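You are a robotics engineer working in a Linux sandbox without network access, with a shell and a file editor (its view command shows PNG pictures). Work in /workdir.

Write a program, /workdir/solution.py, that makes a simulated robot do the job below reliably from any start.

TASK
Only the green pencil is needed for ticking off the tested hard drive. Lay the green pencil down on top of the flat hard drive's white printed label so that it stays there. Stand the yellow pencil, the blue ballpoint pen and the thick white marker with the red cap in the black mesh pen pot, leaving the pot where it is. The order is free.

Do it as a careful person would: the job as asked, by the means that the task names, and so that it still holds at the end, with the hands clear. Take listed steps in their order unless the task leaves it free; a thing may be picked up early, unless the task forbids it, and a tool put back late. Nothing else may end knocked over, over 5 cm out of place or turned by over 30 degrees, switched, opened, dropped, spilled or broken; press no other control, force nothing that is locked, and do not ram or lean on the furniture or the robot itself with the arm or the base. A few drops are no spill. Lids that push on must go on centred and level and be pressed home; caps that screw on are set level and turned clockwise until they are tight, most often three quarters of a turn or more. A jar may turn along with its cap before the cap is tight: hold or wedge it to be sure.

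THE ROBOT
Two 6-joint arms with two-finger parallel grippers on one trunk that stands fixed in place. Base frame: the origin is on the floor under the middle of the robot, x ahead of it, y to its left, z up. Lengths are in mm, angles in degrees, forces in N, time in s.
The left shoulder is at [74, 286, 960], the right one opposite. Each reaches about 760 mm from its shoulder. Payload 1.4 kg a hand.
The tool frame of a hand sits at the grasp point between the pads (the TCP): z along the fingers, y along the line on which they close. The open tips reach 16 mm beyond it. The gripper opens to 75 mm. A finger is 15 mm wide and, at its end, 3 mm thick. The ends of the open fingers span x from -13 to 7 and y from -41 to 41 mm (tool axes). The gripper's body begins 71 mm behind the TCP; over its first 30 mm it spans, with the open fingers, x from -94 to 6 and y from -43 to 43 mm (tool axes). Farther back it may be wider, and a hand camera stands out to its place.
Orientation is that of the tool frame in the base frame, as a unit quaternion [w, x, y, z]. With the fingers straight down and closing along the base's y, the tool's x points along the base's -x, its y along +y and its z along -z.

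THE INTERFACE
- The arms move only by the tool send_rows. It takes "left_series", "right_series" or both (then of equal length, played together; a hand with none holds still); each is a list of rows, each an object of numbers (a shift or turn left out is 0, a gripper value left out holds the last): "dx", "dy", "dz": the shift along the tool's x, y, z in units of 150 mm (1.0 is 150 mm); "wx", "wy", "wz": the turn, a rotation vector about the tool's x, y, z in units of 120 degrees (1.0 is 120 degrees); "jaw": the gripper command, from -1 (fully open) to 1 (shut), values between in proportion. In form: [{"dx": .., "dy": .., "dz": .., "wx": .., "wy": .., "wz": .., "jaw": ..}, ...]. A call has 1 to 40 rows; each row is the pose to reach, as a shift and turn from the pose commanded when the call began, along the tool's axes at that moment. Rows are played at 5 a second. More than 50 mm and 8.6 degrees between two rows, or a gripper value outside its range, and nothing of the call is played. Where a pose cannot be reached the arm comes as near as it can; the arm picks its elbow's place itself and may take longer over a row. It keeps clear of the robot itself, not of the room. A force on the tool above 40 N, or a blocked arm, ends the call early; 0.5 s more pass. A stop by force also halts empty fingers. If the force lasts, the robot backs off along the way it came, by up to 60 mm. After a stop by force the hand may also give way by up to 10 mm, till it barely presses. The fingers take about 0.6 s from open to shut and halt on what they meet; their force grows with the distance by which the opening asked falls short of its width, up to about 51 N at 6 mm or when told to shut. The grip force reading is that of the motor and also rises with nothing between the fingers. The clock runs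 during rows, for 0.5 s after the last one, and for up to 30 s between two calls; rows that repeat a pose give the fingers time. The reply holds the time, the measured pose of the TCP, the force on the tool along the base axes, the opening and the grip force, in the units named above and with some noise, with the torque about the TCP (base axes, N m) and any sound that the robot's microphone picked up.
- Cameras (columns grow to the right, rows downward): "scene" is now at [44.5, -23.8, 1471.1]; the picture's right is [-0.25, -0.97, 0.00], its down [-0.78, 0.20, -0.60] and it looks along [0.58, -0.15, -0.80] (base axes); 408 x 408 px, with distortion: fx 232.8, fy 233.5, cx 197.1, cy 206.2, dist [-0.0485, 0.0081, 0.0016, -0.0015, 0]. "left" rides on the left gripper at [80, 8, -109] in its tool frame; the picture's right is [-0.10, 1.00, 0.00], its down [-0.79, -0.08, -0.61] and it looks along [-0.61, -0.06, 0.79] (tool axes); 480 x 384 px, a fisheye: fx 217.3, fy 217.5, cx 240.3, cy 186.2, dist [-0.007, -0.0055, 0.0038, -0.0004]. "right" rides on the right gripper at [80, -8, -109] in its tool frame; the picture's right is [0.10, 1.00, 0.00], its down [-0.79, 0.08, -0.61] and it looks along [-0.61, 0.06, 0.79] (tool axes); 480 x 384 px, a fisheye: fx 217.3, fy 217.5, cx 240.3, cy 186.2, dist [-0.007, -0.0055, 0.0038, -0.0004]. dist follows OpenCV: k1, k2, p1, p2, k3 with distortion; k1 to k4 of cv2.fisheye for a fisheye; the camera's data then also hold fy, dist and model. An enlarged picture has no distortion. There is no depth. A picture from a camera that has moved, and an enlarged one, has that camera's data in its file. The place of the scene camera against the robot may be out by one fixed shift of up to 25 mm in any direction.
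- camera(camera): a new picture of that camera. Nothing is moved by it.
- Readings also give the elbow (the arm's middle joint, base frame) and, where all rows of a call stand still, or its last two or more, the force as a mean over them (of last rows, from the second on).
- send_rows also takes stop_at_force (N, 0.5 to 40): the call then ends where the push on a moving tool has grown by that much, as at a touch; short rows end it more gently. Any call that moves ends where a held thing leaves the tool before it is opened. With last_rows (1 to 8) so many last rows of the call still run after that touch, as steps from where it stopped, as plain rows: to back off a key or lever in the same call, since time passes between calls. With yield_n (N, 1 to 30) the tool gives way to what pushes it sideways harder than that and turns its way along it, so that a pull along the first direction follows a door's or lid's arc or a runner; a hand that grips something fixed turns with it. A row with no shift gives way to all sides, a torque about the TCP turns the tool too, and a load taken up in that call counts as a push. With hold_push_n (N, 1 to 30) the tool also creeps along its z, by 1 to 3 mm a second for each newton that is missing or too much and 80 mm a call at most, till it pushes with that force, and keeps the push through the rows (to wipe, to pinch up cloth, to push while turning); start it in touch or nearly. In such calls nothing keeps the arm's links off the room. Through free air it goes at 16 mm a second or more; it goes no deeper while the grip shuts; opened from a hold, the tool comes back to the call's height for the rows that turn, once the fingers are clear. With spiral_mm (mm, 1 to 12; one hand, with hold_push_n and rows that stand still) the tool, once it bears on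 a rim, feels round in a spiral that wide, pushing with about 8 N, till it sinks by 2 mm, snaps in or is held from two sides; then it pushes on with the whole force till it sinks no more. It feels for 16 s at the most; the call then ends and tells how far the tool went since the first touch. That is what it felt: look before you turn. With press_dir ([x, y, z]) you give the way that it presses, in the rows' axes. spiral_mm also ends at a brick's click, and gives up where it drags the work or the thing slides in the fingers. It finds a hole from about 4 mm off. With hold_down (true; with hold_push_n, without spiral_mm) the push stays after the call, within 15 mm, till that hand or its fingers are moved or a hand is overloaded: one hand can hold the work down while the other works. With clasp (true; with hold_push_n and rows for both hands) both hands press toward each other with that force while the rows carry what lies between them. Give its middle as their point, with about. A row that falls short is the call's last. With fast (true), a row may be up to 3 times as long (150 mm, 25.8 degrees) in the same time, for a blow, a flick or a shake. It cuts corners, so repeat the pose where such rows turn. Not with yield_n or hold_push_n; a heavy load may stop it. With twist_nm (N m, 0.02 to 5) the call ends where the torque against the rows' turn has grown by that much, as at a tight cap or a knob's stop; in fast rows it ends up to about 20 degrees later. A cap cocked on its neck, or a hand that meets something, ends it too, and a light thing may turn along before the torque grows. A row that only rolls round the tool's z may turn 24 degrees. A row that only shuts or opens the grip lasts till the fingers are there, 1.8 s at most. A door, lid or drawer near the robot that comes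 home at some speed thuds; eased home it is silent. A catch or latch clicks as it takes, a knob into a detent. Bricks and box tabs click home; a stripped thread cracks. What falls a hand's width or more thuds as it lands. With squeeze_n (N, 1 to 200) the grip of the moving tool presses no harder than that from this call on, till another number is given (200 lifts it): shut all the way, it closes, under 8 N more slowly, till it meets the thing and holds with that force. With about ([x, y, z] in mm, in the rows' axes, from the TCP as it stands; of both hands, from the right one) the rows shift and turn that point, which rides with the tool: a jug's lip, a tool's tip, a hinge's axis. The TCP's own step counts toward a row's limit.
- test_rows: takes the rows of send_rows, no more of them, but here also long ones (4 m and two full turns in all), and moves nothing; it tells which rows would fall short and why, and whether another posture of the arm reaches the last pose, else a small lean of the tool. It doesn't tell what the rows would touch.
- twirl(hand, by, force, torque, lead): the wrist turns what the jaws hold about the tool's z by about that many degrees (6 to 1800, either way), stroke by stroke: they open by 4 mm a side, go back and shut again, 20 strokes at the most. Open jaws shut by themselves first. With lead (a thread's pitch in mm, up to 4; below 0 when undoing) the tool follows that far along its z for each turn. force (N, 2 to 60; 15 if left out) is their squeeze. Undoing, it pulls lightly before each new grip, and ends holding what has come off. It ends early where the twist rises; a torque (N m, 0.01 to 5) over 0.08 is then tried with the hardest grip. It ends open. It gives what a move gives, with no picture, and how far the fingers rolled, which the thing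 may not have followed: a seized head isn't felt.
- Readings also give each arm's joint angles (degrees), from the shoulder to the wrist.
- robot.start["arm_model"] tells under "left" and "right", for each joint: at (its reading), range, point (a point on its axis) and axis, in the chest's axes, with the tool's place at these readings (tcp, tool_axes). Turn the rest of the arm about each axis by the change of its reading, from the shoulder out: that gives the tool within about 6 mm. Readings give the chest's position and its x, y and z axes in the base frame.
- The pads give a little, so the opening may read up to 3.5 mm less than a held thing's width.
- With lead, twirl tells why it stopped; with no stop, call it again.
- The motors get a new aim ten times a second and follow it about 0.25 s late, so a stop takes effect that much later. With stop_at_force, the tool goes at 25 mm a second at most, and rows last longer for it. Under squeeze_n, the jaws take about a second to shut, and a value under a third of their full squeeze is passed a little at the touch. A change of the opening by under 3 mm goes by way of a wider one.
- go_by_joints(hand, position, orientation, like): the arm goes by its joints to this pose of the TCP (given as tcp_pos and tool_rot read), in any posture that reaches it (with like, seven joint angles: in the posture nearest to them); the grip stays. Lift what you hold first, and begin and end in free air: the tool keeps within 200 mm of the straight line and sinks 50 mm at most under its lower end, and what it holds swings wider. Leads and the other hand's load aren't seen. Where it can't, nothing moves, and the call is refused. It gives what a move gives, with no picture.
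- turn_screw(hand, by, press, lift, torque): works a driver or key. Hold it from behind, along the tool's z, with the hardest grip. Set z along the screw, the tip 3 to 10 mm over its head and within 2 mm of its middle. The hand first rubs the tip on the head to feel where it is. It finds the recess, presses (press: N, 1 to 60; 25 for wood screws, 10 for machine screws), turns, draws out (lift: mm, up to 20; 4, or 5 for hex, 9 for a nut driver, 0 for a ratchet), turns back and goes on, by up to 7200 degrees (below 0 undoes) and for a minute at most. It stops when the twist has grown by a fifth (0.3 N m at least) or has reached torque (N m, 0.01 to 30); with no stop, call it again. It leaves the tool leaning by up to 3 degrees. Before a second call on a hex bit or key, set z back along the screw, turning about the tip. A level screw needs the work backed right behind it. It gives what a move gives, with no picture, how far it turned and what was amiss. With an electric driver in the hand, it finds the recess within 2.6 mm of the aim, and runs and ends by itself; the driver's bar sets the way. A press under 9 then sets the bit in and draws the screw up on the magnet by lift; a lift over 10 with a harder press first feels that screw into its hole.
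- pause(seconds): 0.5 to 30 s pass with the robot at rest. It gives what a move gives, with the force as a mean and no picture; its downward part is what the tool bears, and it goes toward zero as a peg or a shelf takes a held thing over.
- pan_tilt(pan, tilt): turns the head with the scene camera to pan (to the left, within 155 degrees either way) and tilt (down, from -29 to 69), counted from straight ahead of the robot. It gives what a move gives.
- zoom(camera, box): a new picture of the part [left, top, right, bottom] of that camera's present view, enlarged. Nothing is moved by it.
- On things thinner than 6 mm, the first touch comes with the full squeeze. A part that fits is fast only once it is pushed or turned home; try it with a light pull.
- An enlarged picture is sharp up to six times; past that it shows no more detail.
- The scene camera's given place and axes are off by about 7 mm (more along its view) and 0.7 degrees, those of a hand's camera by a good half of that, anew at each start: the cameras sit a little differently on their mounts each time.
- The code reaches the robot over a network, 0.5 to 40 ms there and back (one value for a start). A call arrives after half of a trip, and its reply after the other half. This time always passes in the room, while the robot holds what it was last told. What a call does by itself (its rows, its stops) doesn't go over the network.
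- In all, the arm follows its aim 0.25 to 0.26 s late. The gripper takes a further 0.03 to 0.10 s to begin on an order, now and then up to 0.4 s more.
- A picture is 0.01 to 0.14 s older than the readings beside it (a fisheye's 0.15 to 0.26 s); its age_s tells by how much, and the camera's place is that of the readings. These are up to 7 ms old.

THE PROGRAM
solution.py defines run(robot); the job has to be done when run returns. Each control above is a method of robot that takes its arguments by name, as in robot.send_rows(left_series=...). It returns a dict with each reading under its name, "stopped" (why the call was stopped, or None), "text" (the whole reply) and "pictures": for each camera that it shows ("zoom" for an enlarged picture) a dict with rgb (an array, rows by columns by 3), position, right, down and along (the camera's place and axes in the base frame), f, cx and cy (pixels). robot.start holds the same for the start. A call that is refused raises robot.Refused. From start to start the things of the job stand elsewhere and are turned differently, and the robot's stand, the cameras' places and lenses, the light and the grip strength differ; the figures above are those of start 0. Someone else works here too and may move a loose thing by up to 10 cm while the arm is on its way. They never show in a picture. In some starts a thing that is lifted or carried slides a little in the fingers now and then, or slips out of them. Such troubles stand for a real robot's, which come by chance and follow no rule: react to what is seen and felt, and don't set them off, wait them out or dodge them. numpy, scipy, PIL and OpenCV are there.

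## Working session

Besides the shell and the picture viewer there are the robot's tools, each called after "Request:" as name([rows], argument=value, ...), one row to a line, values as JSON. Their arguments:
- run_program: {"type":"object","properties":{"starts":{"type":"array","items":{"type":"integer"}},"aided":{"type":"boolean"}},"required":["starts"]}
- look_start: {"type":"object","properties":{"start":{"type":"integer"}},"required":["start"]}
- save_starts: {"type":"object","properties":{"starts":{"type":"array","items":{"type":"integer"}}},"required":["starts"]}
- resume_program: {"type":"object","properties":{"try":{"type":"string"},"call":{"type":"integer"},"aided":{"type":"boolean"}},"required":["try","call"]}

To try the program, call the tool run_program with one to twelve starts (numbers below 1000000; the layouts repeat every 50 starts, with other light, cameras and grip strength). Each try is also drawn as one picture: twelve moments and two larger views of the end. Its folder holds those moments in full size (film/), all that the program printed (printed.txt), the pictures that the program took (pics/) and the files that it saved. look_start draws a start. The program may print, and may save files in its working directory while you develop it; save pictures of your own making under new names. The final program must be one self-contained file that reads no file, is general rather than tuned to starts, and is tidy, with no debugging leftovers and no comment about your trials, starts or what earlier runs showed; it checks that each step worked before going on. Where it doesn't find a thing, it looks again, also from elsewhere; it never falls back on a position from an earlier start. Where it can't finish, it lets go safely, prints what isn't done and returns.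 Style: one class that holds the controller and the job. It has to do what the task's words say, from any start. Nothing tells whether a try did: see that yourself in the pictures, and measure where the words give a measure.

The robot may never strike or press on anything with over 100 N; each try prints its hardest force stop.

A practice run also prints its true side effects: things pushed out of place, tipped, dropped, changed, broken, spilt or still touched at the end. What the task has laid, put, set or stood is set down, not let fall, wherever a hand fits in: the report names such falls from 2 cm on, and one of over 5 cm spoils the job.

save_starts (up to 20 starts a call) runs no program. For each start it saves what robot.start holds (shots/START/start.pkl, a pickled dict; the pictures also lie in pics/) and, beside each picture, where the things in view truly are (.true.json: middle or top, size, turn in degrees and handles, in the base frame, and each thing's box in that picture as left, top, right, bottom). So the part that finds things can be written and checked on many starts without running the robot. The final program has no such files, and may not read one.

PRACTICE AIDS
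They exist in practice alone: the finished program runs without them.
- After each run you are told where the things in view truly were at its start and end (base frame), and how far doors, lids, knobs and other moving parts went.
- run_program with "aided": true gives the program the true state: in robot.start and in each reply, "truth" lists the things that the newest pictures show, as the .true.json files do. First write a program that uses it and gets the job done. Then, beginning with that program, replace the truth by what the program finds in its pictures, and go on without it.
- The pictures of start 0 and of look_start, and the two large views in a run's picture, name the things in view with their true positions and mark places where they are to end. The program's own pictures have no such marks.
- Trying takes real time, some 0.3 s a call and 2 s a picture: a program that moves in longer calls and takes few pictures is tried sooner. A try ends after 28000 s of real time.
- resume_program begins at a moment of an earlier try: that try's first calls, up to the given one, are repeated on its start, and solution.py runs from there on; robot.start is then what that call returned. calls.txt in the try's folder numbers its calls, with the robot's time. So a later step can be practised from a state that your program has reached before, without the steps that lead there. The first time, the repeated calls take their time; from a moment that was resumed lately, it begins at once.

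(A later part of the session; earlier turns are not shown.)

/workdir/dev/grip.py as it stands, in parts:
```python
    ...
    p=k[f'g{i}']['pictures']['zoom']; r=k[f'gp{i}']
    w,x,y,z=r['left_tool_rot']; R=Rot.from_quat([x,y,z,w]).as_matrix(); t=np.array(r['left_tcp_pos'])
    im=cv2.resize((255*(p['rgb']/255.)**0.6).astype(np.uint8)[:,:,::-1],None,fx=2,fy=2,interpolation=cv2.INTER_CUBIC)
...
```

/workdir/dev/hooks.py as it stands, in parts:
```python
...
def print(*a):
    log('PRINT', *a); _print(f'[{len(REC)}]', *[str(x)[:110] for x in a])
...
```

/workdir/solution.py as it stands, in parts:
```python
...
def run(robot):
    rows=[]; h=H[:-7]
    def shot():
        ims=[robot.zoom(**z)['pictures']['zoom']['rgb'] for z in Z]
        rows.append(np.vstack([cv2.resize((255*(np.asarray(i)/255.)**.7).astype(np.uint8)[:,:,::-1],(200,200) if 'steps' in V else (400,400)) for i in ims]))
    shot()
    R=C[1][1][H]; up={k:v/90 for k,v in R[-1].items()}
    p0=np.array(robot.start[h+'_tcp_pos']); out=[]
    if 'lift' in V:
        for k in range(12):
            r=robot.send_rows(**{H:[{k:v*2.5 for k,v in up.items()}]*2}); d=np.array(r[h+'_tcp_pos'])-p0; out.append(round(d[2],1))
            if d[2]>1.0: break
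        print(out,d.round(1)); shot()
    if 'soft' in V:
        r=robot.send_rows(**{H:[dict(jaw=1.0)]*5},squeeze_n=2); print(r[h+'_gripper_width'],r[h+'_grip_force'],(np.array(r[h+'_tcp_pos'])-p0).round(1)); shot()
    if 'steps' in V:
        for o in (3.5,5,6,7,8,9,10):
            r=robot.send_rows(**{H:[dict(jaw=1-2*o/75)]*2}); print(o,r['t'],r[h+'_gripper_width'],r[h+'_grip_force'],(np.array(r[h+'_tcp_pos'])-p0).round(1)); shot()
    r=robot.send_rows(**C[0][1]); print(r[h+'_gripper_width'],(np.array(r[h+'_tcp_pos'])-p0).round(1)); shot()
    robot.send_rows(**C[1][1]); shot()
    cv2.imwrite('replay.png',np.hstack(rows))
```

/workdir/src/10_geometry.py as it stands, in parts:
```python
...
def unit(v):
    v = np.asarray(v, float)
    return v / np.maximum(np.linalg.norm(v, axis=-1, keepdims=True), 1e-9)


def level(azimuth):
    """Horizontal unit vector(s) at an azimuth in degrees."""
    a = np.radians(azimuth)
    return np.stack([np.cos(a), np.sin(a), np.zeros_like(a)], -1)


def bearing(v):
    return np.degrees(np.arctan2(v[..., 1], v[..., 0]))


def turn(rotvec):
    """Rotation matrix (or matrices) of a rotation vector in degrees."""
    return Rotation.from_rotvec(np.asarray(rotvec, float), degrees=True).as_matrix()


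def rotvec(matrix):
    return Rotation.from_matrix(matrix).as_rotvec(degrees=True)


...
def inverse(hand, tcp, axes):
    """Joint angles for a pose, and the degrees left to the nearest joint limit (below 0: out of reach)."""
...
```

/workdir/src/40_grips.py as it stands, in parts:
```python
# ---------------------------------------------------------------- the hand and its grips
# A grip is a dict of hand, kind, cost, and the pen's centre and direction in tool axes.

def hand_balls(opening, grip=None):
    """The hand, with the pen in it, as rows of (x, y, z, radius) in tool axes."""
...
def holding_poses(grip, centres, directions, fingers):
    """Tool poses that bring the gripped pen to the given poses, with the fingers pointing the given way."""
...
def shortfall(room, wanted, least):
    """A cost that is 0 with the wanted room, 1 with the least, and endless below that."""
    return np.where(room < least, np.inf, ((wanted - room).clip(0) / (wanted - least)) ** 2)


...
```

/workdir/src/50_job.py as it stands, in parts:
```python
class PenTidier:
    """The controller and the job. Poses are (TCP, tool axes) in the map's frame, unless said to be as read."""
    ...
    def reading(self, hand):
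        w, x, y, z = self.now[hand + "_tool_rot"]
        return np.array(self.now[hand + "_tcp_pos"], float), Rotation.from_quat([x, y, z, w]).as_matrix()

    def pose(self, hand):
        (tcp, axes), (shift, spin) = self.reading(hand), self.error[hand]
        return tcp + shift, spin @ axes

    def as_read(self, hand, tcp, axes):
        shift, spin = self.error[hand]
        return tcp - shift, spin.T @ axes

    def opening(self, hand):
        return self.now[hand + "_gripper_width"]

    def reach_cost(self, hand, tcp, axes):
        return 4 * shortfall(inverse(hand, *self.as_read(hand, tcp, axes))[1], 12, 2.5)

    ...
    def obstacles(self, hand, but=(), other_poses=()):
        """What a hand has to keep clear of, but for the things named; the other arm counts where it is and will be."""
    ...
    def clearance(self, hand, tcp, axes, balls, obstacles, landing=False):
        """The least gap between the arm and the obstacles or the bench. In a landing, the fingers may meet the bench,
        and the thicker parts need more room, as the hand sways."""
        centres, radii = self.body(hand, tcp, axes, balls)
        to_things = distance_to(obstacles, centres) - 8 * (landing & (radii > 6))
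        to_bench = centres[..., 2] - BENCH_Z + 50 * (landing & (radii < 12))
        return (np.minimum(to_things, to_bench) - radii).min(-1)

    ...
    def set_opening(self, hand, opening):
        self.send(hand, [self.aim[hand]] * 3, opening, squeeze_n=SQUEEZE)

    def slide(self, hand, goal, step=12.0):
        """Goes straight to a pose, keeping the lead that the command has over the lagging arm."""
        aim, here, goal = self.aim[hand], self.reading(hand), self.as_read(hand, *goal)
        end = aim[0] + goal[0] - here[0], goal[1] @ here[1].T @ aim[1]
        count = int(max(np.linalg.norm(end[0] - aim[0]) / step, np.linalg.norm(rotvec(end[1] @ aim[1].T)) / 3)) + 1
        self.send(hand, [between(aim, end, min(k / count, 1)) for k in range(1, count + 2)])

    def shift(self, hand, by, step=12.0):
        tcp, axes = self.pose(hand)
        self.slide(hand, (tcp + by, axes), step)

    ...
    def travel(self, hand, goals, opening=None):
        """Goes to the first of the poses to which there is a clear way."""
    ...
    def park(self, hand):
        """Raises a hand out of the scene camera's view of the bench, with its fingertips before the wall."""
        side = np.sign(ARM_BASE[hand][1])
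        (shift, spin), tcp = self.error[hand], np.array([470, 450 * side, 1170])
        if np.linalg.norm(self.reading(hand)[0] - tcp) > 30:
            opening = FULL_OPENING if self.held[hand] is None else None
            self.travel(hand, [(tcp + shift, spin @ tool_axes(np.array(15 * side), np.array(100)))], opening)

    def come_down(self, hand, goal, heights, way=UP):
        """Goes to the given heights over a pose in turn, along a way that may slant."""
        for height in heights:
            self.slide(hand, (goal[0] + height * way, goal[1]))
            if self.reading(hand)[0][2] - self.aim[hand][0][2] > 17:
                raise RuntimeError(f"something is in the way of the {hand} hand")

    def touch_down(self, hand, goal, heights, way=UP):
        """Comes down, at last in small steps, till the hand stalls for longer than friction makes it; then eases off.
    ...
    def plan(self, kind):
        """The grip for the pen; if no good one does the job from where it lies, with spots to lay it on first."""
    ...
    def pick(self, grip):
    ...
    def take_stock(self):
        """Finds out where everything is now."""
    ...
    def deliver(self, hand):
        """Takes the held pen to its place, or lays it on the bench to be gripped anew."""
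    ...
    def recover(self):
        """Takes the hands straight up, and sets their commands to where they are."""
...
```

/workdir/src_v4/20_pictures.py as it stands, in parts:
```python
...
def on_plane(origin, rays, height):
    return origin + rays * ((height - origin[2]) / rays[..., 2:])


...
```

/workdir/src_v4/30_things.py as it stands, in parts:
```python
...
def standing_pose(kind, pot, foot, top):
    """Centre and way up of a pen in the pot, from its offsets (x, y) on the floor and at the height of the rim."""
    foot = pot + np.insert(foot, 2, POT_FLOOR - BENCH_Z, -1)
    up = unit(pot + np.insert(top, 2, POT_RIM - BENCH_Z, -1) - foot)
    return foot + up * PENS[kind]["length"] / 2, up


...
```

```bash
cd /workdir && cat > dev/exp_release.py <<'EOF'


# ---- experiment: repeated releases of the yellow pencil (aided)
import json, time, traceback
class Rec:
    def __init__(s, robot): s._r = robot; s.start = robot.start; s.Refused = robot.Refused; s.truth = robot.start.get('truth', [])
    def __getattr__(s, n):
        def f(**kw):
            r = getattr(s._r, n)(**kw); s.truth = r.get('truth', s.truth); return r
        return f
def run(robot):
    global SQUEEZE
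    j = PenTidier(Rec(robot)); rng = np.random.default_rng(int(abs(robot.start['left_tcp_pos'][0]) * 977 + abs(robot.start['right_force'][0]) * 1e4))
    j.grips_tried['yellow', 'left', 1] = j.grips_tried['yellow', 'right', 1] = 30 * (rng.random() < END_SHARE)
    last = {}
    for _ in range(6):
        try:
            j.take_stock()
            if not any(j.held.values()):
                j.tries['yellow'] += 0.3; j.pick(j.plan('yellow'))
            hand = next(h for h in OTHER if j.held[h]); grip = j.held[hand]; j.deliver(hand)
            if 'yellow' in j.standing: break
        except RuntimeError as e:
            print(e); j.recover()
    j.park(OTHER[hand]); j.robot.camera(camera='scene')
    def true(name, near): return min((t for t in j.robot.truth if t['name'] == name and 'centre' in t), key=lambda t: np.linalg.norm(np.array(t['centre']) - near))
    off = j.pot + 49 * UP - true('pen pot', j.pot)['centre']; pot0 = j.pot.copy()
    def pencil(): return true('pencil', j.pot + 120 * UP - off)
    def resting():
        t = pencil(); th = np.radians(np.arange(2, 40, 0.25)); top = 764 + 172 * np.cos(th) + 4.7 * np.sin(th)
        th = th[np.argmin((top - t['foot_top_z'][1]) ** 2 + (764 + 86 * np.cos(th) - t['centre'][2]) ** 2 + 0.3 * ((np.degrees(th) - guess) / 4) ** 2 * (t['centre'][2] > 846))]
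        up = np.cos(th) * UP - grip['end'] * np.sin(th) * level(np.array(t['yaw']))
        return np.array(t['centre']) + off, up
    az = bearing(j.pose(hand)[1][:, 2]); guess = 10; out = []; t0 = time.time(); grip0 = dict(grip)
    pitch = np.arcsin(grip['direction'][2] * grip['end']); station = 71.0 if grip['end'] == 1 else 61.0
    red = bearing(j.standing['red']['centre'] - j.pot)
    def put(centre, up):
        return holding_poses(grip, centre, -grip['end'] * up, level(np.array(az)))
    try:
      while time.time() - t0 < BUDGET:
        f = {k: v[rng.integers(len(v))] for k, v in FACTORS.items()}
        SQUEEZE = float(f['squeeze']); j.pot = np.array(true('pen pot', j.pot - off)['centre']) + off - 49 * UP; j.pot[2] = BENCH_Z
        centre, up = resting()
        for extra in (0, 4, 8):
            d = grip0['end'] * np.array([np.cos(pitch), 0, np.sin(pitch)]); point = np.array([-2, 0, f['depth'] - extra])
            grip = dict(grip0, point=point, direction=d, centre=point + grip0['end'] * station * d)
            goal = put(centre, up); j.set_opening(hand, 30)
            for k in (60, 25, 8, 0): j.slide(hand, (goal[0] + k * up, goal[1]))
            j.set_opening(hand, 0)
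            if 5 < j.opening(hand) < 10: break
            j.set_opening(hand, 30); j.shift(hand, 60 * UP); centre, up = resting()
        else: print('lost it'); break
        j.held[hand] = grip; j.shift(hand, 40 * up, 8); j.shift(hand, 115 * UP)
        for _ in range(50):
            b = red + rng.choice([90, -90]) + rng.uniform(-35, 35); o = level(np.array(b))[:2]
            c, u = standing_pose('yellow', j.pot, f['foot'] * o, (33.2 - f['gap']) * o)
            if inverse(hand, *j.as_read(hand, *put(c, u)))[1] > 3: break
        way = UP + SLANT * (u / u[2] - UP); goal = put(c, u)
        j.come_down(hand, goal, [175, 160], way)
        for k in (150, 110, 70, 45, 30):
            tcp, axes = j.pose(hand); p = axes.T @ (np.array(pencil()['centre']) + off - tcp)
            grip.update(centre=p, direction=grip['end'] * unit(p - grip['point'])); goal = put(c, u)
            j.come_down(hand, goal, [k], way)
        j.touch_down(hand, goal, [20, 11], way)
        z0 = j.reading(hand)[0][2]
        for _ in range(10 * f['lift']):
            j.shift(hand, 2.5 * UP)
            if j.reading(hand)[0][2] - z0 > 0.8: break
        before = pencil(); tcp, axes = j.pose(hand); w = j.opening(hand); force = j.now[hand + '_grip_force']
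        gp = tcp + axes @ grip['point']; cen = np.array(before['centre']) + off; u = unit(gp - cen); guess = np.degrees(np.arctan2(33.2 - f['foot'], 94))
        foot, top = (on_plane(cen, u, z) - j.pot for z in (POT_FLOOR, POT_RIM))
        j.set_opening(hand, 2 * (3.8 + f['slack'])); j.held[hand] = None; after = pencil(); sink = (j.pose(hand)[0] - tcp).tolist()
        j.shift(hand, 60 * UP); end = pencil()
        out.append(dict(f, end=grip['end'], az=float(az), b=float(b), foot_xy=foot[:2].tolist(), top_xy=top[:2].tolist(), before=before, after=after, final=end, width=w, force=force, sink=sink, extra=extra, pot=(j.pot - off).tolist(),
                        others=[t for t in j.robot.truth if t['name'] == 'pen' and t['centre'][2] > 800]))
        json.dump(out, open('exp.json', 'w'), default=float)
    except Exception: print(traceback.format_exc()[-300:])
    print(len(out), 'releases,', sum(o['final']['centre'][2] < 845 for o in out), 'slid; end', grip['end'])
EOF
cat > dev/mk_exp.sh <<'EOF'
#!/bin/bash
cd /workdir; dev/mk.sh final >/dev/null; cat dev/exp_release.py >> solution.py; echo "$1" >> solution.py
EOF
chmod +x dev/mk_exp.sh; cat dev/mk.sh; dev/mk_exp.sh "END_SHARE=0.3; BUDGET=200; FACTORS=dict(foot=(9,13,17,21),gap=(3,6,9),squeeze=(8,25),slack=(3,8),lift=(0,1),depth=(12,6))"; tail -3 solution.py
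```

```text
#!/bin/sh
cd /workdir
if [ "$1" = final ]; then cat src/*.py > solution.py; else cat src/*.py dev/hooks.py > solution.py; fi
python3 -m py_compile solution.py && wc -l solution.py
    except Exception: print(traceback.format_exc()[-300:])
    print(len(out), 'releases,', sum(o['final']['centre'][2] < 845 for o in out), 'slid; end', grip['end'])
END_SHARE=0.3; BUDGET=200; FACTORS=dict(foot=(9,13,17,21),gap=(3,6,9),squeeze=(8,25),slack=(3,8),lift=(0,1),depth=(12,6))
```

Request:
run_program(starts=[17,10], aided=true)

```text
start 17: the program ran to its end; ended at 176 s after 116 calls; force stops 0; side effects: pot of pens pencil2 is still touched; picture: runs/022_start17/film.png
truly, at the start (base frame, mm): pencil middle [498.0, -254.0, 764.0], turned -152.0 degrees; hard drive middle [612.0, -74.0, 764.0], turned 158.0 degrees; pencil middle [469.0, 113.0, 764.0], turned 91.0 degrees; pot of pens top [549.0, 102.0, 764.0], turned -97.0 degrees; pen middle [502.0, -27.0, 765.0], turned 85.0 degrees; marker pen middle [497.0, 284.0, 769.0], turned -74.0 degrees; pen middle [523.0, 89.0, 835.0], turned 23.0 degrees; pen middle [575.0, 112.0, 835.0], turned -161.0 degrees; pen pot middle [549.0, 102.0, 809.0], turned -97.0 degrees; laptop fan wheel middle [499.0, -654.0, 785.0], turned to 0.0 degrees (shut 0.0, open 360.0); memory module middle [696.0, 212.0, 765.0], turned -90.0 degrees; antistatic tray middle [715.0, 210.0, 767.0], turned -90.0 degrees; memory module middle [734.0, 206.0, 765.0], turned -90.0 degrees; solder reel middle [638.0, -568.0, 793.0], turned -90.0 degrees
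truly, at the end (base frame, mm): pencil middle [498.0, -254.0, 764.0], turned -152.0 degrees; hard drive middle [612.0, -74.0, 764.0], turned 158.0 degrees; pencil middle [575.0, 70.0, 1021.0], turned -74.0 degrees; pen middle [502.0, -27.0, 765.0], turned 85.0 degrees; marker pen middle [497.0, 284.0, 769.0], turned -74.0 degrees; pen middle [576.0, 112.0, 835.0], turned -161.0 degrees; pen middle [524.0, 89.0, 834.0], turned 23.0 degrees; pen pot middle [550.0, 102.0, 809.0], turned -97.0 degrees; memory module middle [696.0, 212.0, 765.0], turned -90.0 degrees; antistatic tray middle [715.0, 210.0, 767.0], turned -90.0 degrees; memory module middle [734.0, 206.0, 765.0], turned -90.0 degrees; rechargeable cell middle [716.0, -86.0, 767.0], turned -82.0 degrees; first contact spring middle [821.0, 6.0, 787.0], slid to -0.0 (shut 0.0, open 2.0); memory test key middle [820.0, 184.0, 791.0], slid to -0.0 (shut 0.0, open 2.0); rechargeable cell middle [728.0, -119.0, 767.0], turned -113.0 degrees; clone key middle [871.0, 75.0, 800.0], slid to -0.0 (shut 0.0, open 2.0)
truly, parts that move: laptop fan wheel turns from 0 (shut) to 360 (open) degrees: 0 at the start, 0 to 0 on the way, 0 at the end; battery lock slider slides from 0 (shut) to 3 (open) mm: 0 at the start, 0 to 0 on the way, 0 at the end; memory test key slides from 0 (shut) to 2 (open) mm: -0 at the start, -0 to -0 on the way, -0 at the end; first contact spring slides from 0 (shut) to 2 (open) mm: -0 at the start, -0 to -0 on the way, -0 at the end; clone key slides from 0 (shut) to 2 (open) mm: -0 at the start, -0 to -0 on the way, -0 at the end
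  File "solution.py", line 1569, in run
    j.come_down(hand, goal, [175, 160], way)
    ~~~~~~~~~~~^^^^^^^^^^^^^^^^^^^^^^^^^^^^^
  File "solution.py", line 976, in come_down
    raise RuntimeError(f"something is in the way of the {hand} hand")
RuntimeError: something is in the way of the left hand

1 releases, 0 slid; end -1

start 10: the program ran to its end; ended at 196 s after 141 calls; force stops 0; side effects: none; picture: runs/022_start10/film.png
truly, at the start (base frame, mm): pencil middle [480.0, -126.0, 764.0], turned 79.0 degrees; hard drive middle [616.0, -177.0, 764.0], turned -59.0 degrees; pencil middle [582.0, 78.0, 764.0], turned -13.0 degrees; pot of pens top [605.0, -20.0, 764.0], turned 114.0 degrees; pen middle [430.0, -32.0, 765.0], turned 80.0 degrees; marker pen middle [479.0, 313.0, 769.0], turned 165.0 degrees; pen middle [621.0, 4.0, 835.0], turned -126.0 degrees; pen middle [588.0, -42.0, 835.0], turned 50.0 degrees; pen pot middle [605.0, -20.0, 809.0], turned 114.0 degrees; laptop fan wheel middle [499.0, -654.0, 785.0], turned to 0.0 degrees (shut 0.0, open 360.0); memory module middle [696.0, 212.0, 765.0], turned -90.0 degrees; antistatic tray middle [715.0, 210.0, 767.0], turned -90.0 degrees; memory module middle [734.0, 206.0, 765.0], turned -90.0 degrees; green circuit board middle [716.0, 348.0, 765.0], turned -71.0 degrees
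truly, at the end (base frame, mm): pencil middle [480.0, -126.0, 764.0], turned 79.0 degrees; hard drive middle [616.0, -177.0, 764.0], turned -59.0 degrees; pencil middle [592.0, -12.0, 835.0], turned -27.0 degrees; pot of pens top [605.0, -20.0, 764.0], turned 114.0 degrees; pen middle [430.0, -32.0, 765.0], turned 80.0 degrees; marker pen middle [479.0, 313.0, 769.0], turned 165.0 degrees; pen middle [588.0, -42.0, 835.0], turned 50.0 degrees; pen middle [621.0, 4.0, 834.0], turned -126.0 degrees; pen pot middle [605.0, -20.0, 809.0], turned 114.0 degrees; rechargeable cell middle [716.0, -86.0, 767.0], turned -82.0 degrees; rechargeable cell middle [728.0, -119.0, 767.0], turned -113.0 degrees; memory module middle [696.0, 212.0, 765.0], turned -90.0 degrees; antistatic tray middle [715.0, 210.0, 767.0], turned -90.0 degrees; first contact spring middle [821.0, 6.0, 787.0], slid to -0.0 (shut 0.0, open 2.0); second contact spring middle [821.0, -27.0, 787.0], slid to -0.0 (shut 0.0, open 2.0); memory module middle [734.0, 206.0, 765.0], turned -90.0 degrees
truly, parts that move: laptop fan wheel turns from 0 (shut) to 360 (open) degrees: 0 at the start, 0 to 0 on the way, 0 at the end; battery lock slider slides from 0 (shut) to 3 (open) mm: 0 at the start, 0 to 0 on the way, 0 at the end; caddy screw turns from 0 (shut) to 720 (open) degrees: 0 at the start, 0 to 0 on the way, 0 at the end; first contact spring slides from 0 (shut) to 2 (open) mm: -0 at the start, -0 to -0 on the way, -0 at the end; second contact spring slides from 0 (shut) to 2 (open) mm: -0 at the start, -0 to -0 on the way, -0 at the end; memory test key slides from 0 (shut) to 2 (open) mm: -0 at the start, -0 to -0 on the way, -0 at the end; brass wool slides from 0 (shut) to 11 (open) mm: -0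 at the start, -0 to -0 on the way, -0 at the end
w); s.truth = r.get('truth', s.truth); return r
           ~~~~~~~~~~~~^^
Refused: row 1 steps farther than a row can; nothing moved

0 releases, 0 slid; end 1
```

```bash
cd /workdir && python - <<'EOF'
s=open('dev/exp_release.py').read()
a=s.index("    def put(centre, up):")
s=s[:a]+'''    end = grip['end']
    def make(pitch, depth):
        d = end * np.array([np.cos(np.radians(pitch)), 0, np.sin(np.radians(pitch))]); point = np.array([-2, 0, depth])
        return dict(grip0, point=point, direction=d, centre=point + end * station * d)
    def put(grip, centre, up, az):
        return holding_poses(grip, centre, -end * up, level(np.array(az)))
    def cost(grip, centre, up, azs, rise=165):
        tcp, axes = holding_poses(grip, centre[None], np.tile(-end * up, (len(azs), 1)), level(azs))
        c = np.max([j.reach_cost(hand, tcp + k * UP, axes) for k in (0, rise)], 0)
        return c + 5 * shortfall(j.clearance(hand, tcp, axes, hand_balls(30), j.obstacles(hand)), 12, 0)
    azs = np.arange(-130, 131, 6.); troubles = 0; del j.standing['yellow']
    while time.time() - t0 < BUDGET and troubles < 12:
      try:
        f = {k: v[rng.integers(len(v))] for k, v in FACTORS.items()}; f['pre'] = None
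        SQUEEZE = float(f['squeeze']); j.pot = np.array(true('pen pot', j.pot - off)['centre']) + off - 49 * UP; j.pot[2] = BENCH_Z
        for extra in (0, 4, 8):
            if j.held[hand]: break
            centre, up = resting()
            if centre[2] < 800: troubles = 99; raise RuntimeError('dropped')
            table = np.array([cost(make(p, 12), centre, up, azs) + (p / 25) ** 2 + np.abs(azs - az) / 100 for p in (-30, -20, -10, 0, 10, 20, 30)])
            pi, ai = np.unravel_index(table.argmin(), table.shape); az = azs[ai]; grip = make(10 * pi - 30, f['depth'] - extra)
            if not np.isfinite(table.min()): troubles = 99; raise RuntimeError('no regrip')
            goal = put(grip, centre, up, az); j.travel(hand, [(goal[0] + 80 * up, goal[1])], 30)
            if np.linalg.norm(rotvec(goal[1] @ j.pose(hand)[1].T)) > 0: j.shift(hand, 10 * UP)
            for k in (50, 25, 8, 0): j.slide(hand, (goal[0] + k * up, goal[1]))
            j.set_opening(hand, 0)
            if 5 < j.opening(hand) < 10:
                j.held[hand] = grip; grip['depth'] = f['depth'] - extra; grip['squeeze'] = f['squeeze']; j.shift(hand, 100 * up, 10); j.shift(hand, 60 * UP); break
            j.set_opening(hand, 30); j.shift(hand, 80 * UP)
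        else: raise RuntimeError('missed')
        for _ in range(50):
            b = red + rng.choice([90, -90]) + rng.uniform(-35, 35); o = level(np.array(b))[:2]
            c, u = standing_pose('yellow', j.pot, f['foot'] * o, (33.2 - f['gap']) * o)
            table = cost(grip, c, u, azs, 185) + np.abs(azs - az) / 100 + rng.uniform(0, 0.5, len(azs))
            if table.min() < 5: break
        az = azs[table.argmin()]; way = UP + SLANT * (u / u[2] - UP); goal = put(grip, c, u, az)
        j.travel(hand, [(goal[0] + 185 * way, goal[1])])
        for k in (160, 140, 110, 70, 45, 30):
            j.come_down(hand, goal, [k], way)
            tcp, axes = j.pose(hand); p = axes.T @ (np.array(pencil()['centre']) + off - tcp)
            grip.update(centre=p, direction=end * unit(p - grip['point'])); goal = put(grip, c, u, az)
        j.touch_down(hand, goal, [20, 11], way)
        z0 = j.reading(hand)[0][2]
        for _ in range(10 * f['lift']):
            j.shift(hand, 2.5 * UP)
            if j.reading(hand)[0][2] - z0 > 0.8: break
        before = pencil(); tcp, axes = j.pose(hand); w = j.opening(hand); force = j.now[hand + '_grip_force']
        gp = tcp + axes @ grip['point']; cen = np.array(before['centre']) + off; u = unit(gp - cen); guess = np.degrees(np.arctan2(33.2 - f['foot'], 94))
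        foot, top = (on_plane(cen, u, z) - j.pot for z in (POT_FLOOR, POT_RIM))
        j.held[hand] = None; j.set_opening(hand, 2 * (3.8 + f['slack'])); after = pencil(); sink = (j.pose(hand)[0] - tcp).tolist()
        j.shift(hand, 80 * UP); final = pencil()
        out.append(dict(f, depth=grip['depth'], squeeze=grip['squeeze'], end=end, az=float(az), b=float(b), foot_xy=foot[:2].tolist(), top_xy=top[:2].tolist(), before=before, after=after, final=final, width=w, force=force, sink=sink, pot=(j.pot - off).tolist(), fingers=axes[:, 2].tolist(),
                        others=[t for t in j.robot.truth if t['name'] == 'pen' and t['centre'][2] > 800]))
        json.dump(out, open('exp.json', 'w'), default=float)
      except Exception as e:
        troubles += 1; open('troubles.txt', 'a').write(traceback.format_exc())
        with suppress(Exception): j.recover()
    print(len(out), 'releases,', sum(o['final']['centre'][2] < 845 for o in out), 'slid; end', end, 'troubles', troubles)
'''
open('dev/exp_release.py','w').write(s)
EOF
dev/mk_exp.sh "END_SHARE=0.3; BUDGET=300; FACTORS=dict(foot=(9,13,17,21),gap=(3,6,9),squeeze=(8,25),slack=(3,8),lift=(0,1),depth=(12,6))"
```

```text
(no output)
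```

Request:
run_program(starts=[17,10], aided=true)

```text
start 17: the program ran to its end; ended at 492 s after 330 calls; force stops 0; side effects: pot of pens pen3 was pushed out of place; picture: runs/023_start17/film.png
truly, at the start (base frame, mm): pencil middle [498.0, -254.0, 764.0], turned -152.0 degrees; hard drive middle [612.0, -74.0, 764.0], turned 158.0 degrees; pencil middle [469.0, 113.0, 764.0], turned 91.0 degrees; pot of pens top [549.0, 102.0, 764.0], turned -97.0 degrees; pen middle [502.0, -27.0, 765.0], turned 85.0 degrees; marker pen middle [497.0, 284.0, 769.0], turned -74.0 degrees; pen middle [523.0, 89.0, 835.0], turned 23.0 degrees; pen middle [575.0, 112.0, 835.0], turned -161.0 degrees; pen pot middle [549.0, 102.0, 809.0], turned -97.0 degrees; laptop fan wheel middle [499.0, -654.0, 785.0], turned to 0.0 degrees (shut 0.0, open 360.0); memory module middle [696.0, 212.0, 765.0], turned -90.0 degrees; antistatic tray middle [715.0, 210.0, 767.0], turned -90.0 degrees; memory module middle [734.0, 206.0, 765.0], turned -90.0 degrees; solder reel middle [638.0, -568.0, 793.0], turned -90.0 degrees
truly, at the end (base frame, mm): pencil middle [498.0, -254.0, 764.0], turned -152.0 degrees; hard drive middle [612.0, -74.0, 764.0], turned 158.0 degrees; pencil middle [579.0, 88.0, 849.0], turned -14.0 degrees; pot of pens top [552.0, 103.0, 764.0], turned -95.0 degrees; pen middle [502.0, -27.0, 765.0], turned 85.0 degrees; marker pen middle [497.0, 284.0, 769.0], turned -74.0 degrees; pen middle [526.0, 106.0, 834.0], turned -54.0 degrees; pen middle [551.0, 113.0, 823.0], turned -19.0 degrees; pen pot middle [552.0, 103.0, 809.0], turned -95.0 degrees; memory module middle [696.0, 212.0, 765.0], turned -90.0 degrees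; antistatic tray middle [715.0, 210.0, 767.0], turned -90.0 degrees; memory module middle [734.0, 206.0, 765.0], turned -90.0 degrees; rechargeable cell middle [716.0, -86.0, 767.0], turned -82.0 degrees; first contact spring middle [821.0, 6.0, 787.0], slid to -0.0 (shut 0.0, open 2.0); memory test key middle [820.0, 184.0, 791.0], slid to -0.0 (shut 0.0, open 2.0); rechargeable cell middle [728.0, -119.0, 767.0], turned -113.0 degrees
truly, parts that move: laptop fan wheel turns from 0 (shut) to 360 (open) degrees: 0 at the start, 0 to 0 on the way, 0 at the end; battery lock slider slides from 0 (shut) to 3 (open) mm: 0 at the start, 0 to 0 on the way, 0 at the end; memory test key slides from 0 (shut) to 2 (open) mm: -0 at the start, -0 to -0 on the way, -0 at the end; first contact spring slides from 0 (shut) to 2 (open) mm: -0 at the start, -0 to -0 on the way, -0 at the end; second contact spring slides from 0 (shut) to 2 (open) mm: -0 at the start, -0 to -0 on the way, -0 at the end; clone key slides from 0 (shut) to 2 (open) mm: -0 at the start, -0 to -0 on the way, -0 at the end; drive dock switch turns from -12 (shut) to 12 (open) degrees: -12 at the start, -12 to -12 on the way, -12 at the end
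the left hand has lost the yellow pencil
7 releases, 3 slid; end -1 troubles 0

start 10: the program ran to its end; ended at 549 s after 381 calls; force stops 0; side effects: none; picture: runs/023_start10/film.png
truly, at the start (base frame, mm): pencil middle [480.0, -126.0, 764.0], turned 79.0 degrees; hard drive middle [616.0, -177.0, 764.0], turned -59.0 degrees; pencil middle [582.0, 78.0, 764.0], turned -13.0 degrees; pot of pens top [605.0, -20.0, 764.0], turned 114.0 degrees; pen middle [430.0, -32.0, 765.0], turned 80.0 degrees; marker pen middle [479.0, 313.0, 769.0], turned 165.0 degrees; pen middle [621.0, 4.0, 835.0], turned -126.0 degrees; pen middle [588.0, -42.0, 835.0], turned 50.0 degrees; pen pot middle [605.0, -20.0, 809.0], turned 114.0 degrees; laptop fan wheel middle [499.0, -654.0, 785.0], turned to 0.0 degrees (shut 0.0, open 360.0); memory module middle [696.0, 212.0, 765.0], turned -90.0 degrees; antistatic tray middle [715.0, 210.0, 767.0], turned -90.0 degrees; memory module middle [734.0, 206.0, 765.0], turned -90.0 degrees; green circuit board middle [716.0, 348.0, 765.0], turned -71.0 degrees
truly, at the end (base frame, mm): pencil middle [480.0, -126.0, 764.0], turned 79.0 degrees; hard drive middle [616.0, -177.0, 764.0], turned -59.0 degrees; pencil middle [613.0, -42.0, 850.0], turned 78.0 degrees; pot of pens top [593.0, -17.0, 764.0], turned 113.0 degrees; pen middle [430.0, -32.0, 765.0], turned 80.0 degrees; marker pen middle [479.0, 313.0, 769.0], turned 165.0 degrees; pen middle [603.0, -23.0, 823.0], turned 90.0 degrees; pen middle [597.0, -14.0, 822.0], turned -127.0 degrees; pen pot middle [593.0, -17.0, 809.0], turned 113.0 degrees; rechargeable cell middle [716.0, -86.0, 767.0], turned -82.0 degrees; rechargeable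 cell middle [728.0, -119.0, 767.0], turned -113.0 degrees; second contact spring middle [821.0, -27.0, 787.0], slid to -0.0 (shut 0.0, open 2.0); first contact spring middle [821.0, 6.0, 787.0], slid to -0.0 (shut 0.0, open 2.0); soldering iron middle [856.0, -160.0, 803.0], turned -90.0 degrees; cell charger middle [830.0, -10.0, 776.0], turned -90.0 degrees; brass wool middle [840.0, -87.0, 779.0], slid to -0.0 (shut 0.0, open 11.0)
truly, parts that move: laptop fan wheel turns from 0 (shut) to 360 (open) degrees: 0 at the start, 0 to 0 on the way, 0 at the end; battery lock slider slides from 0 (shut) to 3 (open) mm: 0 at the start, 0 to 0 on the way, 0 at the end; caddy screw turns from 0 (shut) to 720 (open) degrees: 0 at the start, 0 to 0 on the way, 0 at the end; first contact spring slides from 0 (shut) to 2 (open) mm: -0 at the start, -0 to -0 on the way, -0 at the end; second contact spring slides from 0 (shut) to 2 (open) mm: -0 at the start, -0 to -0 on the way, -0 at the end; memory test key slides from 0 (shut) to 2 (open) mm: -0 at the start, -0 to -0 on the way, -0 at the end; brass wool slides from 0 (shut) to 11 (open) mm: -0 at the start, -0 to -0 on the way, -0 at the end
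the left hand has lost the yellow pencil
6 releases, 3 slid; end 1 troubles 2
```

```bash
cd /workdir && cat > dev/exp_show.py <<'EOF'
import sys,glob,json,numpy as np
def load(runs):
    for f in sorted(sum([glob.glob(f'/workdir/runs/{a}*/exp.json') for a in runs],[])):
        for o in json.load(open(f)): o['run']=f.split('/')[-2]; yield o
pol=lambda v:f"{np.hypot(v[0],v[1]):.0f}@{np.degrees(np.arctan2(v[1],v[0])):.0f}"
if __name__=='__main__':
  for o in load(sys.argv[1:]):
    c=lambda k:pol(np.array(o[k]['centre'])-o['pot'])+f" z{o[k]['foot_top_z'][1]:.0f} y{(o[k]['yaw']+(180 if o['end']==1 else 0)+180)%360-180:.0f}"
    print(o['run'][4:],'e',o['end'],*[f"{k[:2]}{o[k]}" for k in('foot','gap','squeeze','slack','lift','depth')],f"rel{(o['b']-o['az']+180)%360-180:.0f}",pol(o['foot_xy']),pol(o['top_xy']),'|',c('before'),'|',c('after'),'|',c('final') if o['final']!=o['after'] else '','w',o['width'],o['force'],[int(t['centre'][2]) for t in o['others']])
EOF
python dev/exp_show.py 022 023; cat runs/023_start10/troubles.txt | grep Error
```

```text
start17 e -1 fo9 ga3 sq25 sl3 li1 de12 rel175 7@76 29@99 | 27@98 z935 y108 | 29@104 z931 y111 | 29@102 z931 y109 w 5.9 26.1 [835, 834]
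start10 e 1 fo9 ga3 sq25 sl8 li1 de6 rel-49 4@-44 28@-51 | 26@-51 z935 y-93 | 30@-57 z934 y-93 | 16@-101 z909 y-125 w 6.6 47.2 [835, 834]
start10 e 1 fo21 ga6 sq25 sl3 li0 de6 rel24 28@-10 32@-7 | 31@-7 z936 y95 | 12@66 z925 y145 | 16@-166 z909 y168 w 7.0 22.9 [834, 823]
start10 e 1 fo17 ga3 sq8 sl8 li1 de6 rel-168 18@143 29@145 | 28@145 z933 y139 | 25@140 z919 y152 |  w 7.3 6.2 [823, 823]
start10 e 1 fo17 ga3 sq8 sl8 li1 de12 rel-164 17@126 30@126 | 29@126 z935 y124 | 32@125 z933 y122 |  w 6.8 22.7 [822, 823]
start10 e 1 fo9 ga3 sq25 sl3 li1 de12 rel-108 7@174 29@176 | 27@176 z932 y175 | 28@172 z931 y171 | 29@166 z930 y163 w 6.8 23.4 [822, 823]
start10 e 1 fo13 ga6 sq8 sl8 li0 de12 rel-6 17@-43 29@-50 | 28@-49 z936 y-100 | 29@-55 z936 y-102 |  w 7.0 7.8 [823, 822]
start17 e -1 fo9 ga3 sq25 sl3 li1 de12 rel-179 10@139 30@110 | 27@112 z926 y94 | 18@124 z910 y97 |  w 6.3 26.5 [835, 834]
start17 e -1 fo13 ga3 sq25 sl3 li0 de6 rel-32 15@-34 32@-44 | 30@-44 z936 y-51 | 32@-44 z936 y-50 | 32@-36 z936 y-30 w 6.3 21.7 [835, 834]
start17 e -1 fo17 ga3 sq8 sl8 li1 de6 rel-67 16@-110 29@-104 | 28@-105 z936 y-119 | 31@-107 z936 y-119 |  w 5.9 22.9 [834, 835]
start17 e -1 fo9 ga3 sq25 sl8 li0 de6 rel-51 10@-71 31@-87 | 29@-86 z934 y-77 | 30@-86 z934 y-77 |  w 5.9 43.6 [834, 835]
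start17 e -1 fo17 ga6 sq25 sl8 li0 de6 rel-71 22@-28 30@-36 | 29@-35 z934 y1 | 19@-12 z911 y17 |  w 5.9 26.1 [835, 834]
start17 e -1 fo21 ga9 sq8 sl3 li1 de12 rel-43 19@-32 23@-38 | 23@-38 z936 y-2 | 19@-3 z911 y32 | 18@13 z910 y37 w 7.0 7.3 [835, 823]
start17 e -1 fo9 ga6 sq25 sl3 li0 de6 rel-33 10@-26 27@-34 | 27@-34 z943 y-36 | 32@-26 z935 y-14 |  w 6.3 26.3 [834, 823]
    raise RuntimeError(f"something is in the way of the {hand} hand")
RuntimeError: something is in the way of the left hand
    raise RuntimeError(f"something is in the way of the {hand} hand")
RuntimeError: something is in the way of the left hand
```

```bash
cd /workdir && python - <<'EOF'
s=open('dev/exp_release.py').read()
a=s.index("    azs = np.arange(-130, 131, 6.)")
s=s[:a]+'''    azs = np.arange(-130, 131, 6.); troubles = 0; del j.standing['yellow']
    def calibrate(grip, b):
        seen = []
        for k in (0, 1):
            tcp, axes = j.pose(hand); t = pencil(); seen.append((axes, t['yaw']))
            if k == 0:
                grip['centre'] = axes.T @ (np.array(t['centre']) + off - tcp); u = -end * axes @ grip['direction']
                pivot = np.array(t['centre']) + off - 30 * u; want = unit(UP + 0.2 * level(bearing(u) + 75 * SIDE[0]))
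                spin = turn(np.degrees(np.cross(u, want))); j.slide(hand, (pivot + spin @ (tcp - pivot), spin @ axes))
        d0 = grip['direction']; e1 = unit(np.cross(d0, [0, 1, 0])); e2 = np.cross(d0, e1)
        x = least_squares(lambda x: [*[np.cross(level(np.array(y)), a @ unit(d0 + x[0] * e1 + x[1] * e2))[2] / 0.004 for a, y in seen], *(x / 0.06)], [0, 0]).x
        grip['direction'] = unit(d0 + x[0] * e1 + x[1] * e2)
    def recentre(grip):
        tcp, axes = j.pose(hand); grip['centre'] = axes.T @ (np.array(pencil()['centre']) + off - tcp)
    SIDE = [1]; near = False
    while time.time() - t0 < BUDGET and troubles < 12:
      try:
        f = {k: v[rng.integers(len(v))] for k, v in FACTORS.items()}
        j.pot = np.array(true('pen pot', j.pot - off)['centre']) + off - 49 * UP; j.pot[2] = BENCH_Z
        for extra in (0, 4, 8):
            if j.held[hand]: break
            centre, up = resting()
            if centre[2] < 800: troubles = 99; raise RuntimeError('dropped')
            near = near and centre[2] > 845.5 and extra == 0
            table = np.array([cost(make(p, 12), centre, up, azs) + (p / 25) ** 2 + np.abs(azs - az) / (5 if near else 100) for p in (-30, -20, -10, 0, 10, 20, 30)])
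            pi, ai = np.unravel_index(table.argmin(), table.shape); az = azs[ai]; grip = make(10 * pi - 30, f['depth'] - extra)
            if not np.isfinite(table.min()): troubles = 99; raise RuntimeError('no regrip')
            goal = put(grip, centre, up, az)
            if near: j.set_opening(hand, 30)
            else: j.shift(hand, 40 * UP); j.travel(hand, [(goal[0] + 80 * up, goal[1])], 30)
            for k in (35, 12, 0): j.slide(hand, (goal[0] + k * up, goal[1]))
            j.set_opening(hand, 0)
            if 5 < j.opening(hand) < 10:
                j.held[hand] = grip; grip['depth'] = f['depth'] - extra; break
            j.set_opening(hand, 30); j.shift(hand, 80 * UP)
        else: raise RuntimeError('missed')
        near = near and rng.random() < 0.85 and abs((bearing(centre - j.pot) - red) % 180 - 90) < 40
        j.shift(hand, 150 * up * [0.5, 0.5, 1] + 10 * UP if not near else 25 * UP, 14)
        for _ in range(50):
            b = red + rng.choice([90, -90]) + rng.uniform(-25, 25)
            if near and level(np.array(b)) @ (centre - j.pot) < 0: b += 180
            o = level(np.array(b))[:2]; side = level(np.array(b + 90))[:2]
            c, u = standing_pose('yellow', j.pot, f['foot'] * o + rng.normal(0, 2.5, 2), (33.2 - f['gap']) * o)
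            table = cost(grip, c, u, azs, 185) + np.abs(azs - az) / (5 if near else 100) + rng.uniform(0, 0.5, len(azs))
            if table.min() < 5: break
        az = azs[table.argmin()]; way = UP + SLANT * (u / u[2] - UP); goal = put(grip, c, u, az)
        if near:
            recentre(grip); SIDE[0] = np.sign(np.sin(np.radians(b - bearing(up)))) or 1
            j.slide(hand, (put(grip, c, u, az)[0] + 25 * UP - 8 * level(np.array(b)), goal[1]))
        else:
            j.travel(hand, [(goal[0] + 185 * way, goal[1])]); j.come_down(hand, goal, [160], way)
        calibrate(grip, b)
        for k in ((40, 25) if near else (150, 100, 60, 25)):
            recentre(grip); goal = put(grip, c, u, az); j.come_down(hand, goal, [k], way)
        recentre(grip); goal = put(grip, c, u, az)
        j.touch_down(hand, goal, [12, 5], way)
        before = pencil(); tcp, axes = j.pose(hand); w = j.opening(hand); force = j.now[hand + '_grip_force']
        cen = np.array(before['centre']) + off; u = -end * axes @ grip['direction']; guess = np.degrees(np.arctan2(33.2 - f['foot'], 94))
        foot, top = (on_plane(cen, u, z) - j.pot for z in (POT_FLOOR, POT_RIM))
        j.held[hand] = None; j.set_opening(hand, 2 * (3.8 + f['slack'])); after = pencil(); sink = (j.pose(hand)[0] - tcp).tolist()
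        j.shift(hand, 55 * UP); j.robot.pause(seconds=1.5); final = pencil(); near = True
        out.append(dict(f, depth=grip['depth'], squeeze=25, lift=0, end=end, az=float(az), b=float(b), foot_xy=foot[:2].tolist(), top_xy=top[:2].tolist(), before=before, after=after, final=final, width=w, force=force, sink=sink, pot=(j.pot - off).tolist(), fingers=axes[:, 2].tolist(),
                        potyaw=true('pen pot', j.pot - off)['yaw'], others=[t for t in j.robot.truth if t['name'] == 'pen' and t['centre'][2] > 800]))
        json.dump(out, open('exp.json', 'w'), default=float)
      except Exception as e:
        troubles += 1; near = False; open('troubles.txt', 'a').write(traceback.format_exc())
        with suppress(Exception): j.recover()
    print(len(out), 'releases,', sum(o['final']['centre'][2] < 845 for o in out), 'slid; end', end, 'troubles', troubles)
'''
open('dev/exp_release.py','w').write(s)
EOF
dev/mk_exp.sh "END_SHARE=0.3; BUDGET=500; FACTORS=dict(foot=(7,10,13,16,19),gap=(4,6,9),slack=(3,8),depth=(12,))"
```

```text
(no output)
```

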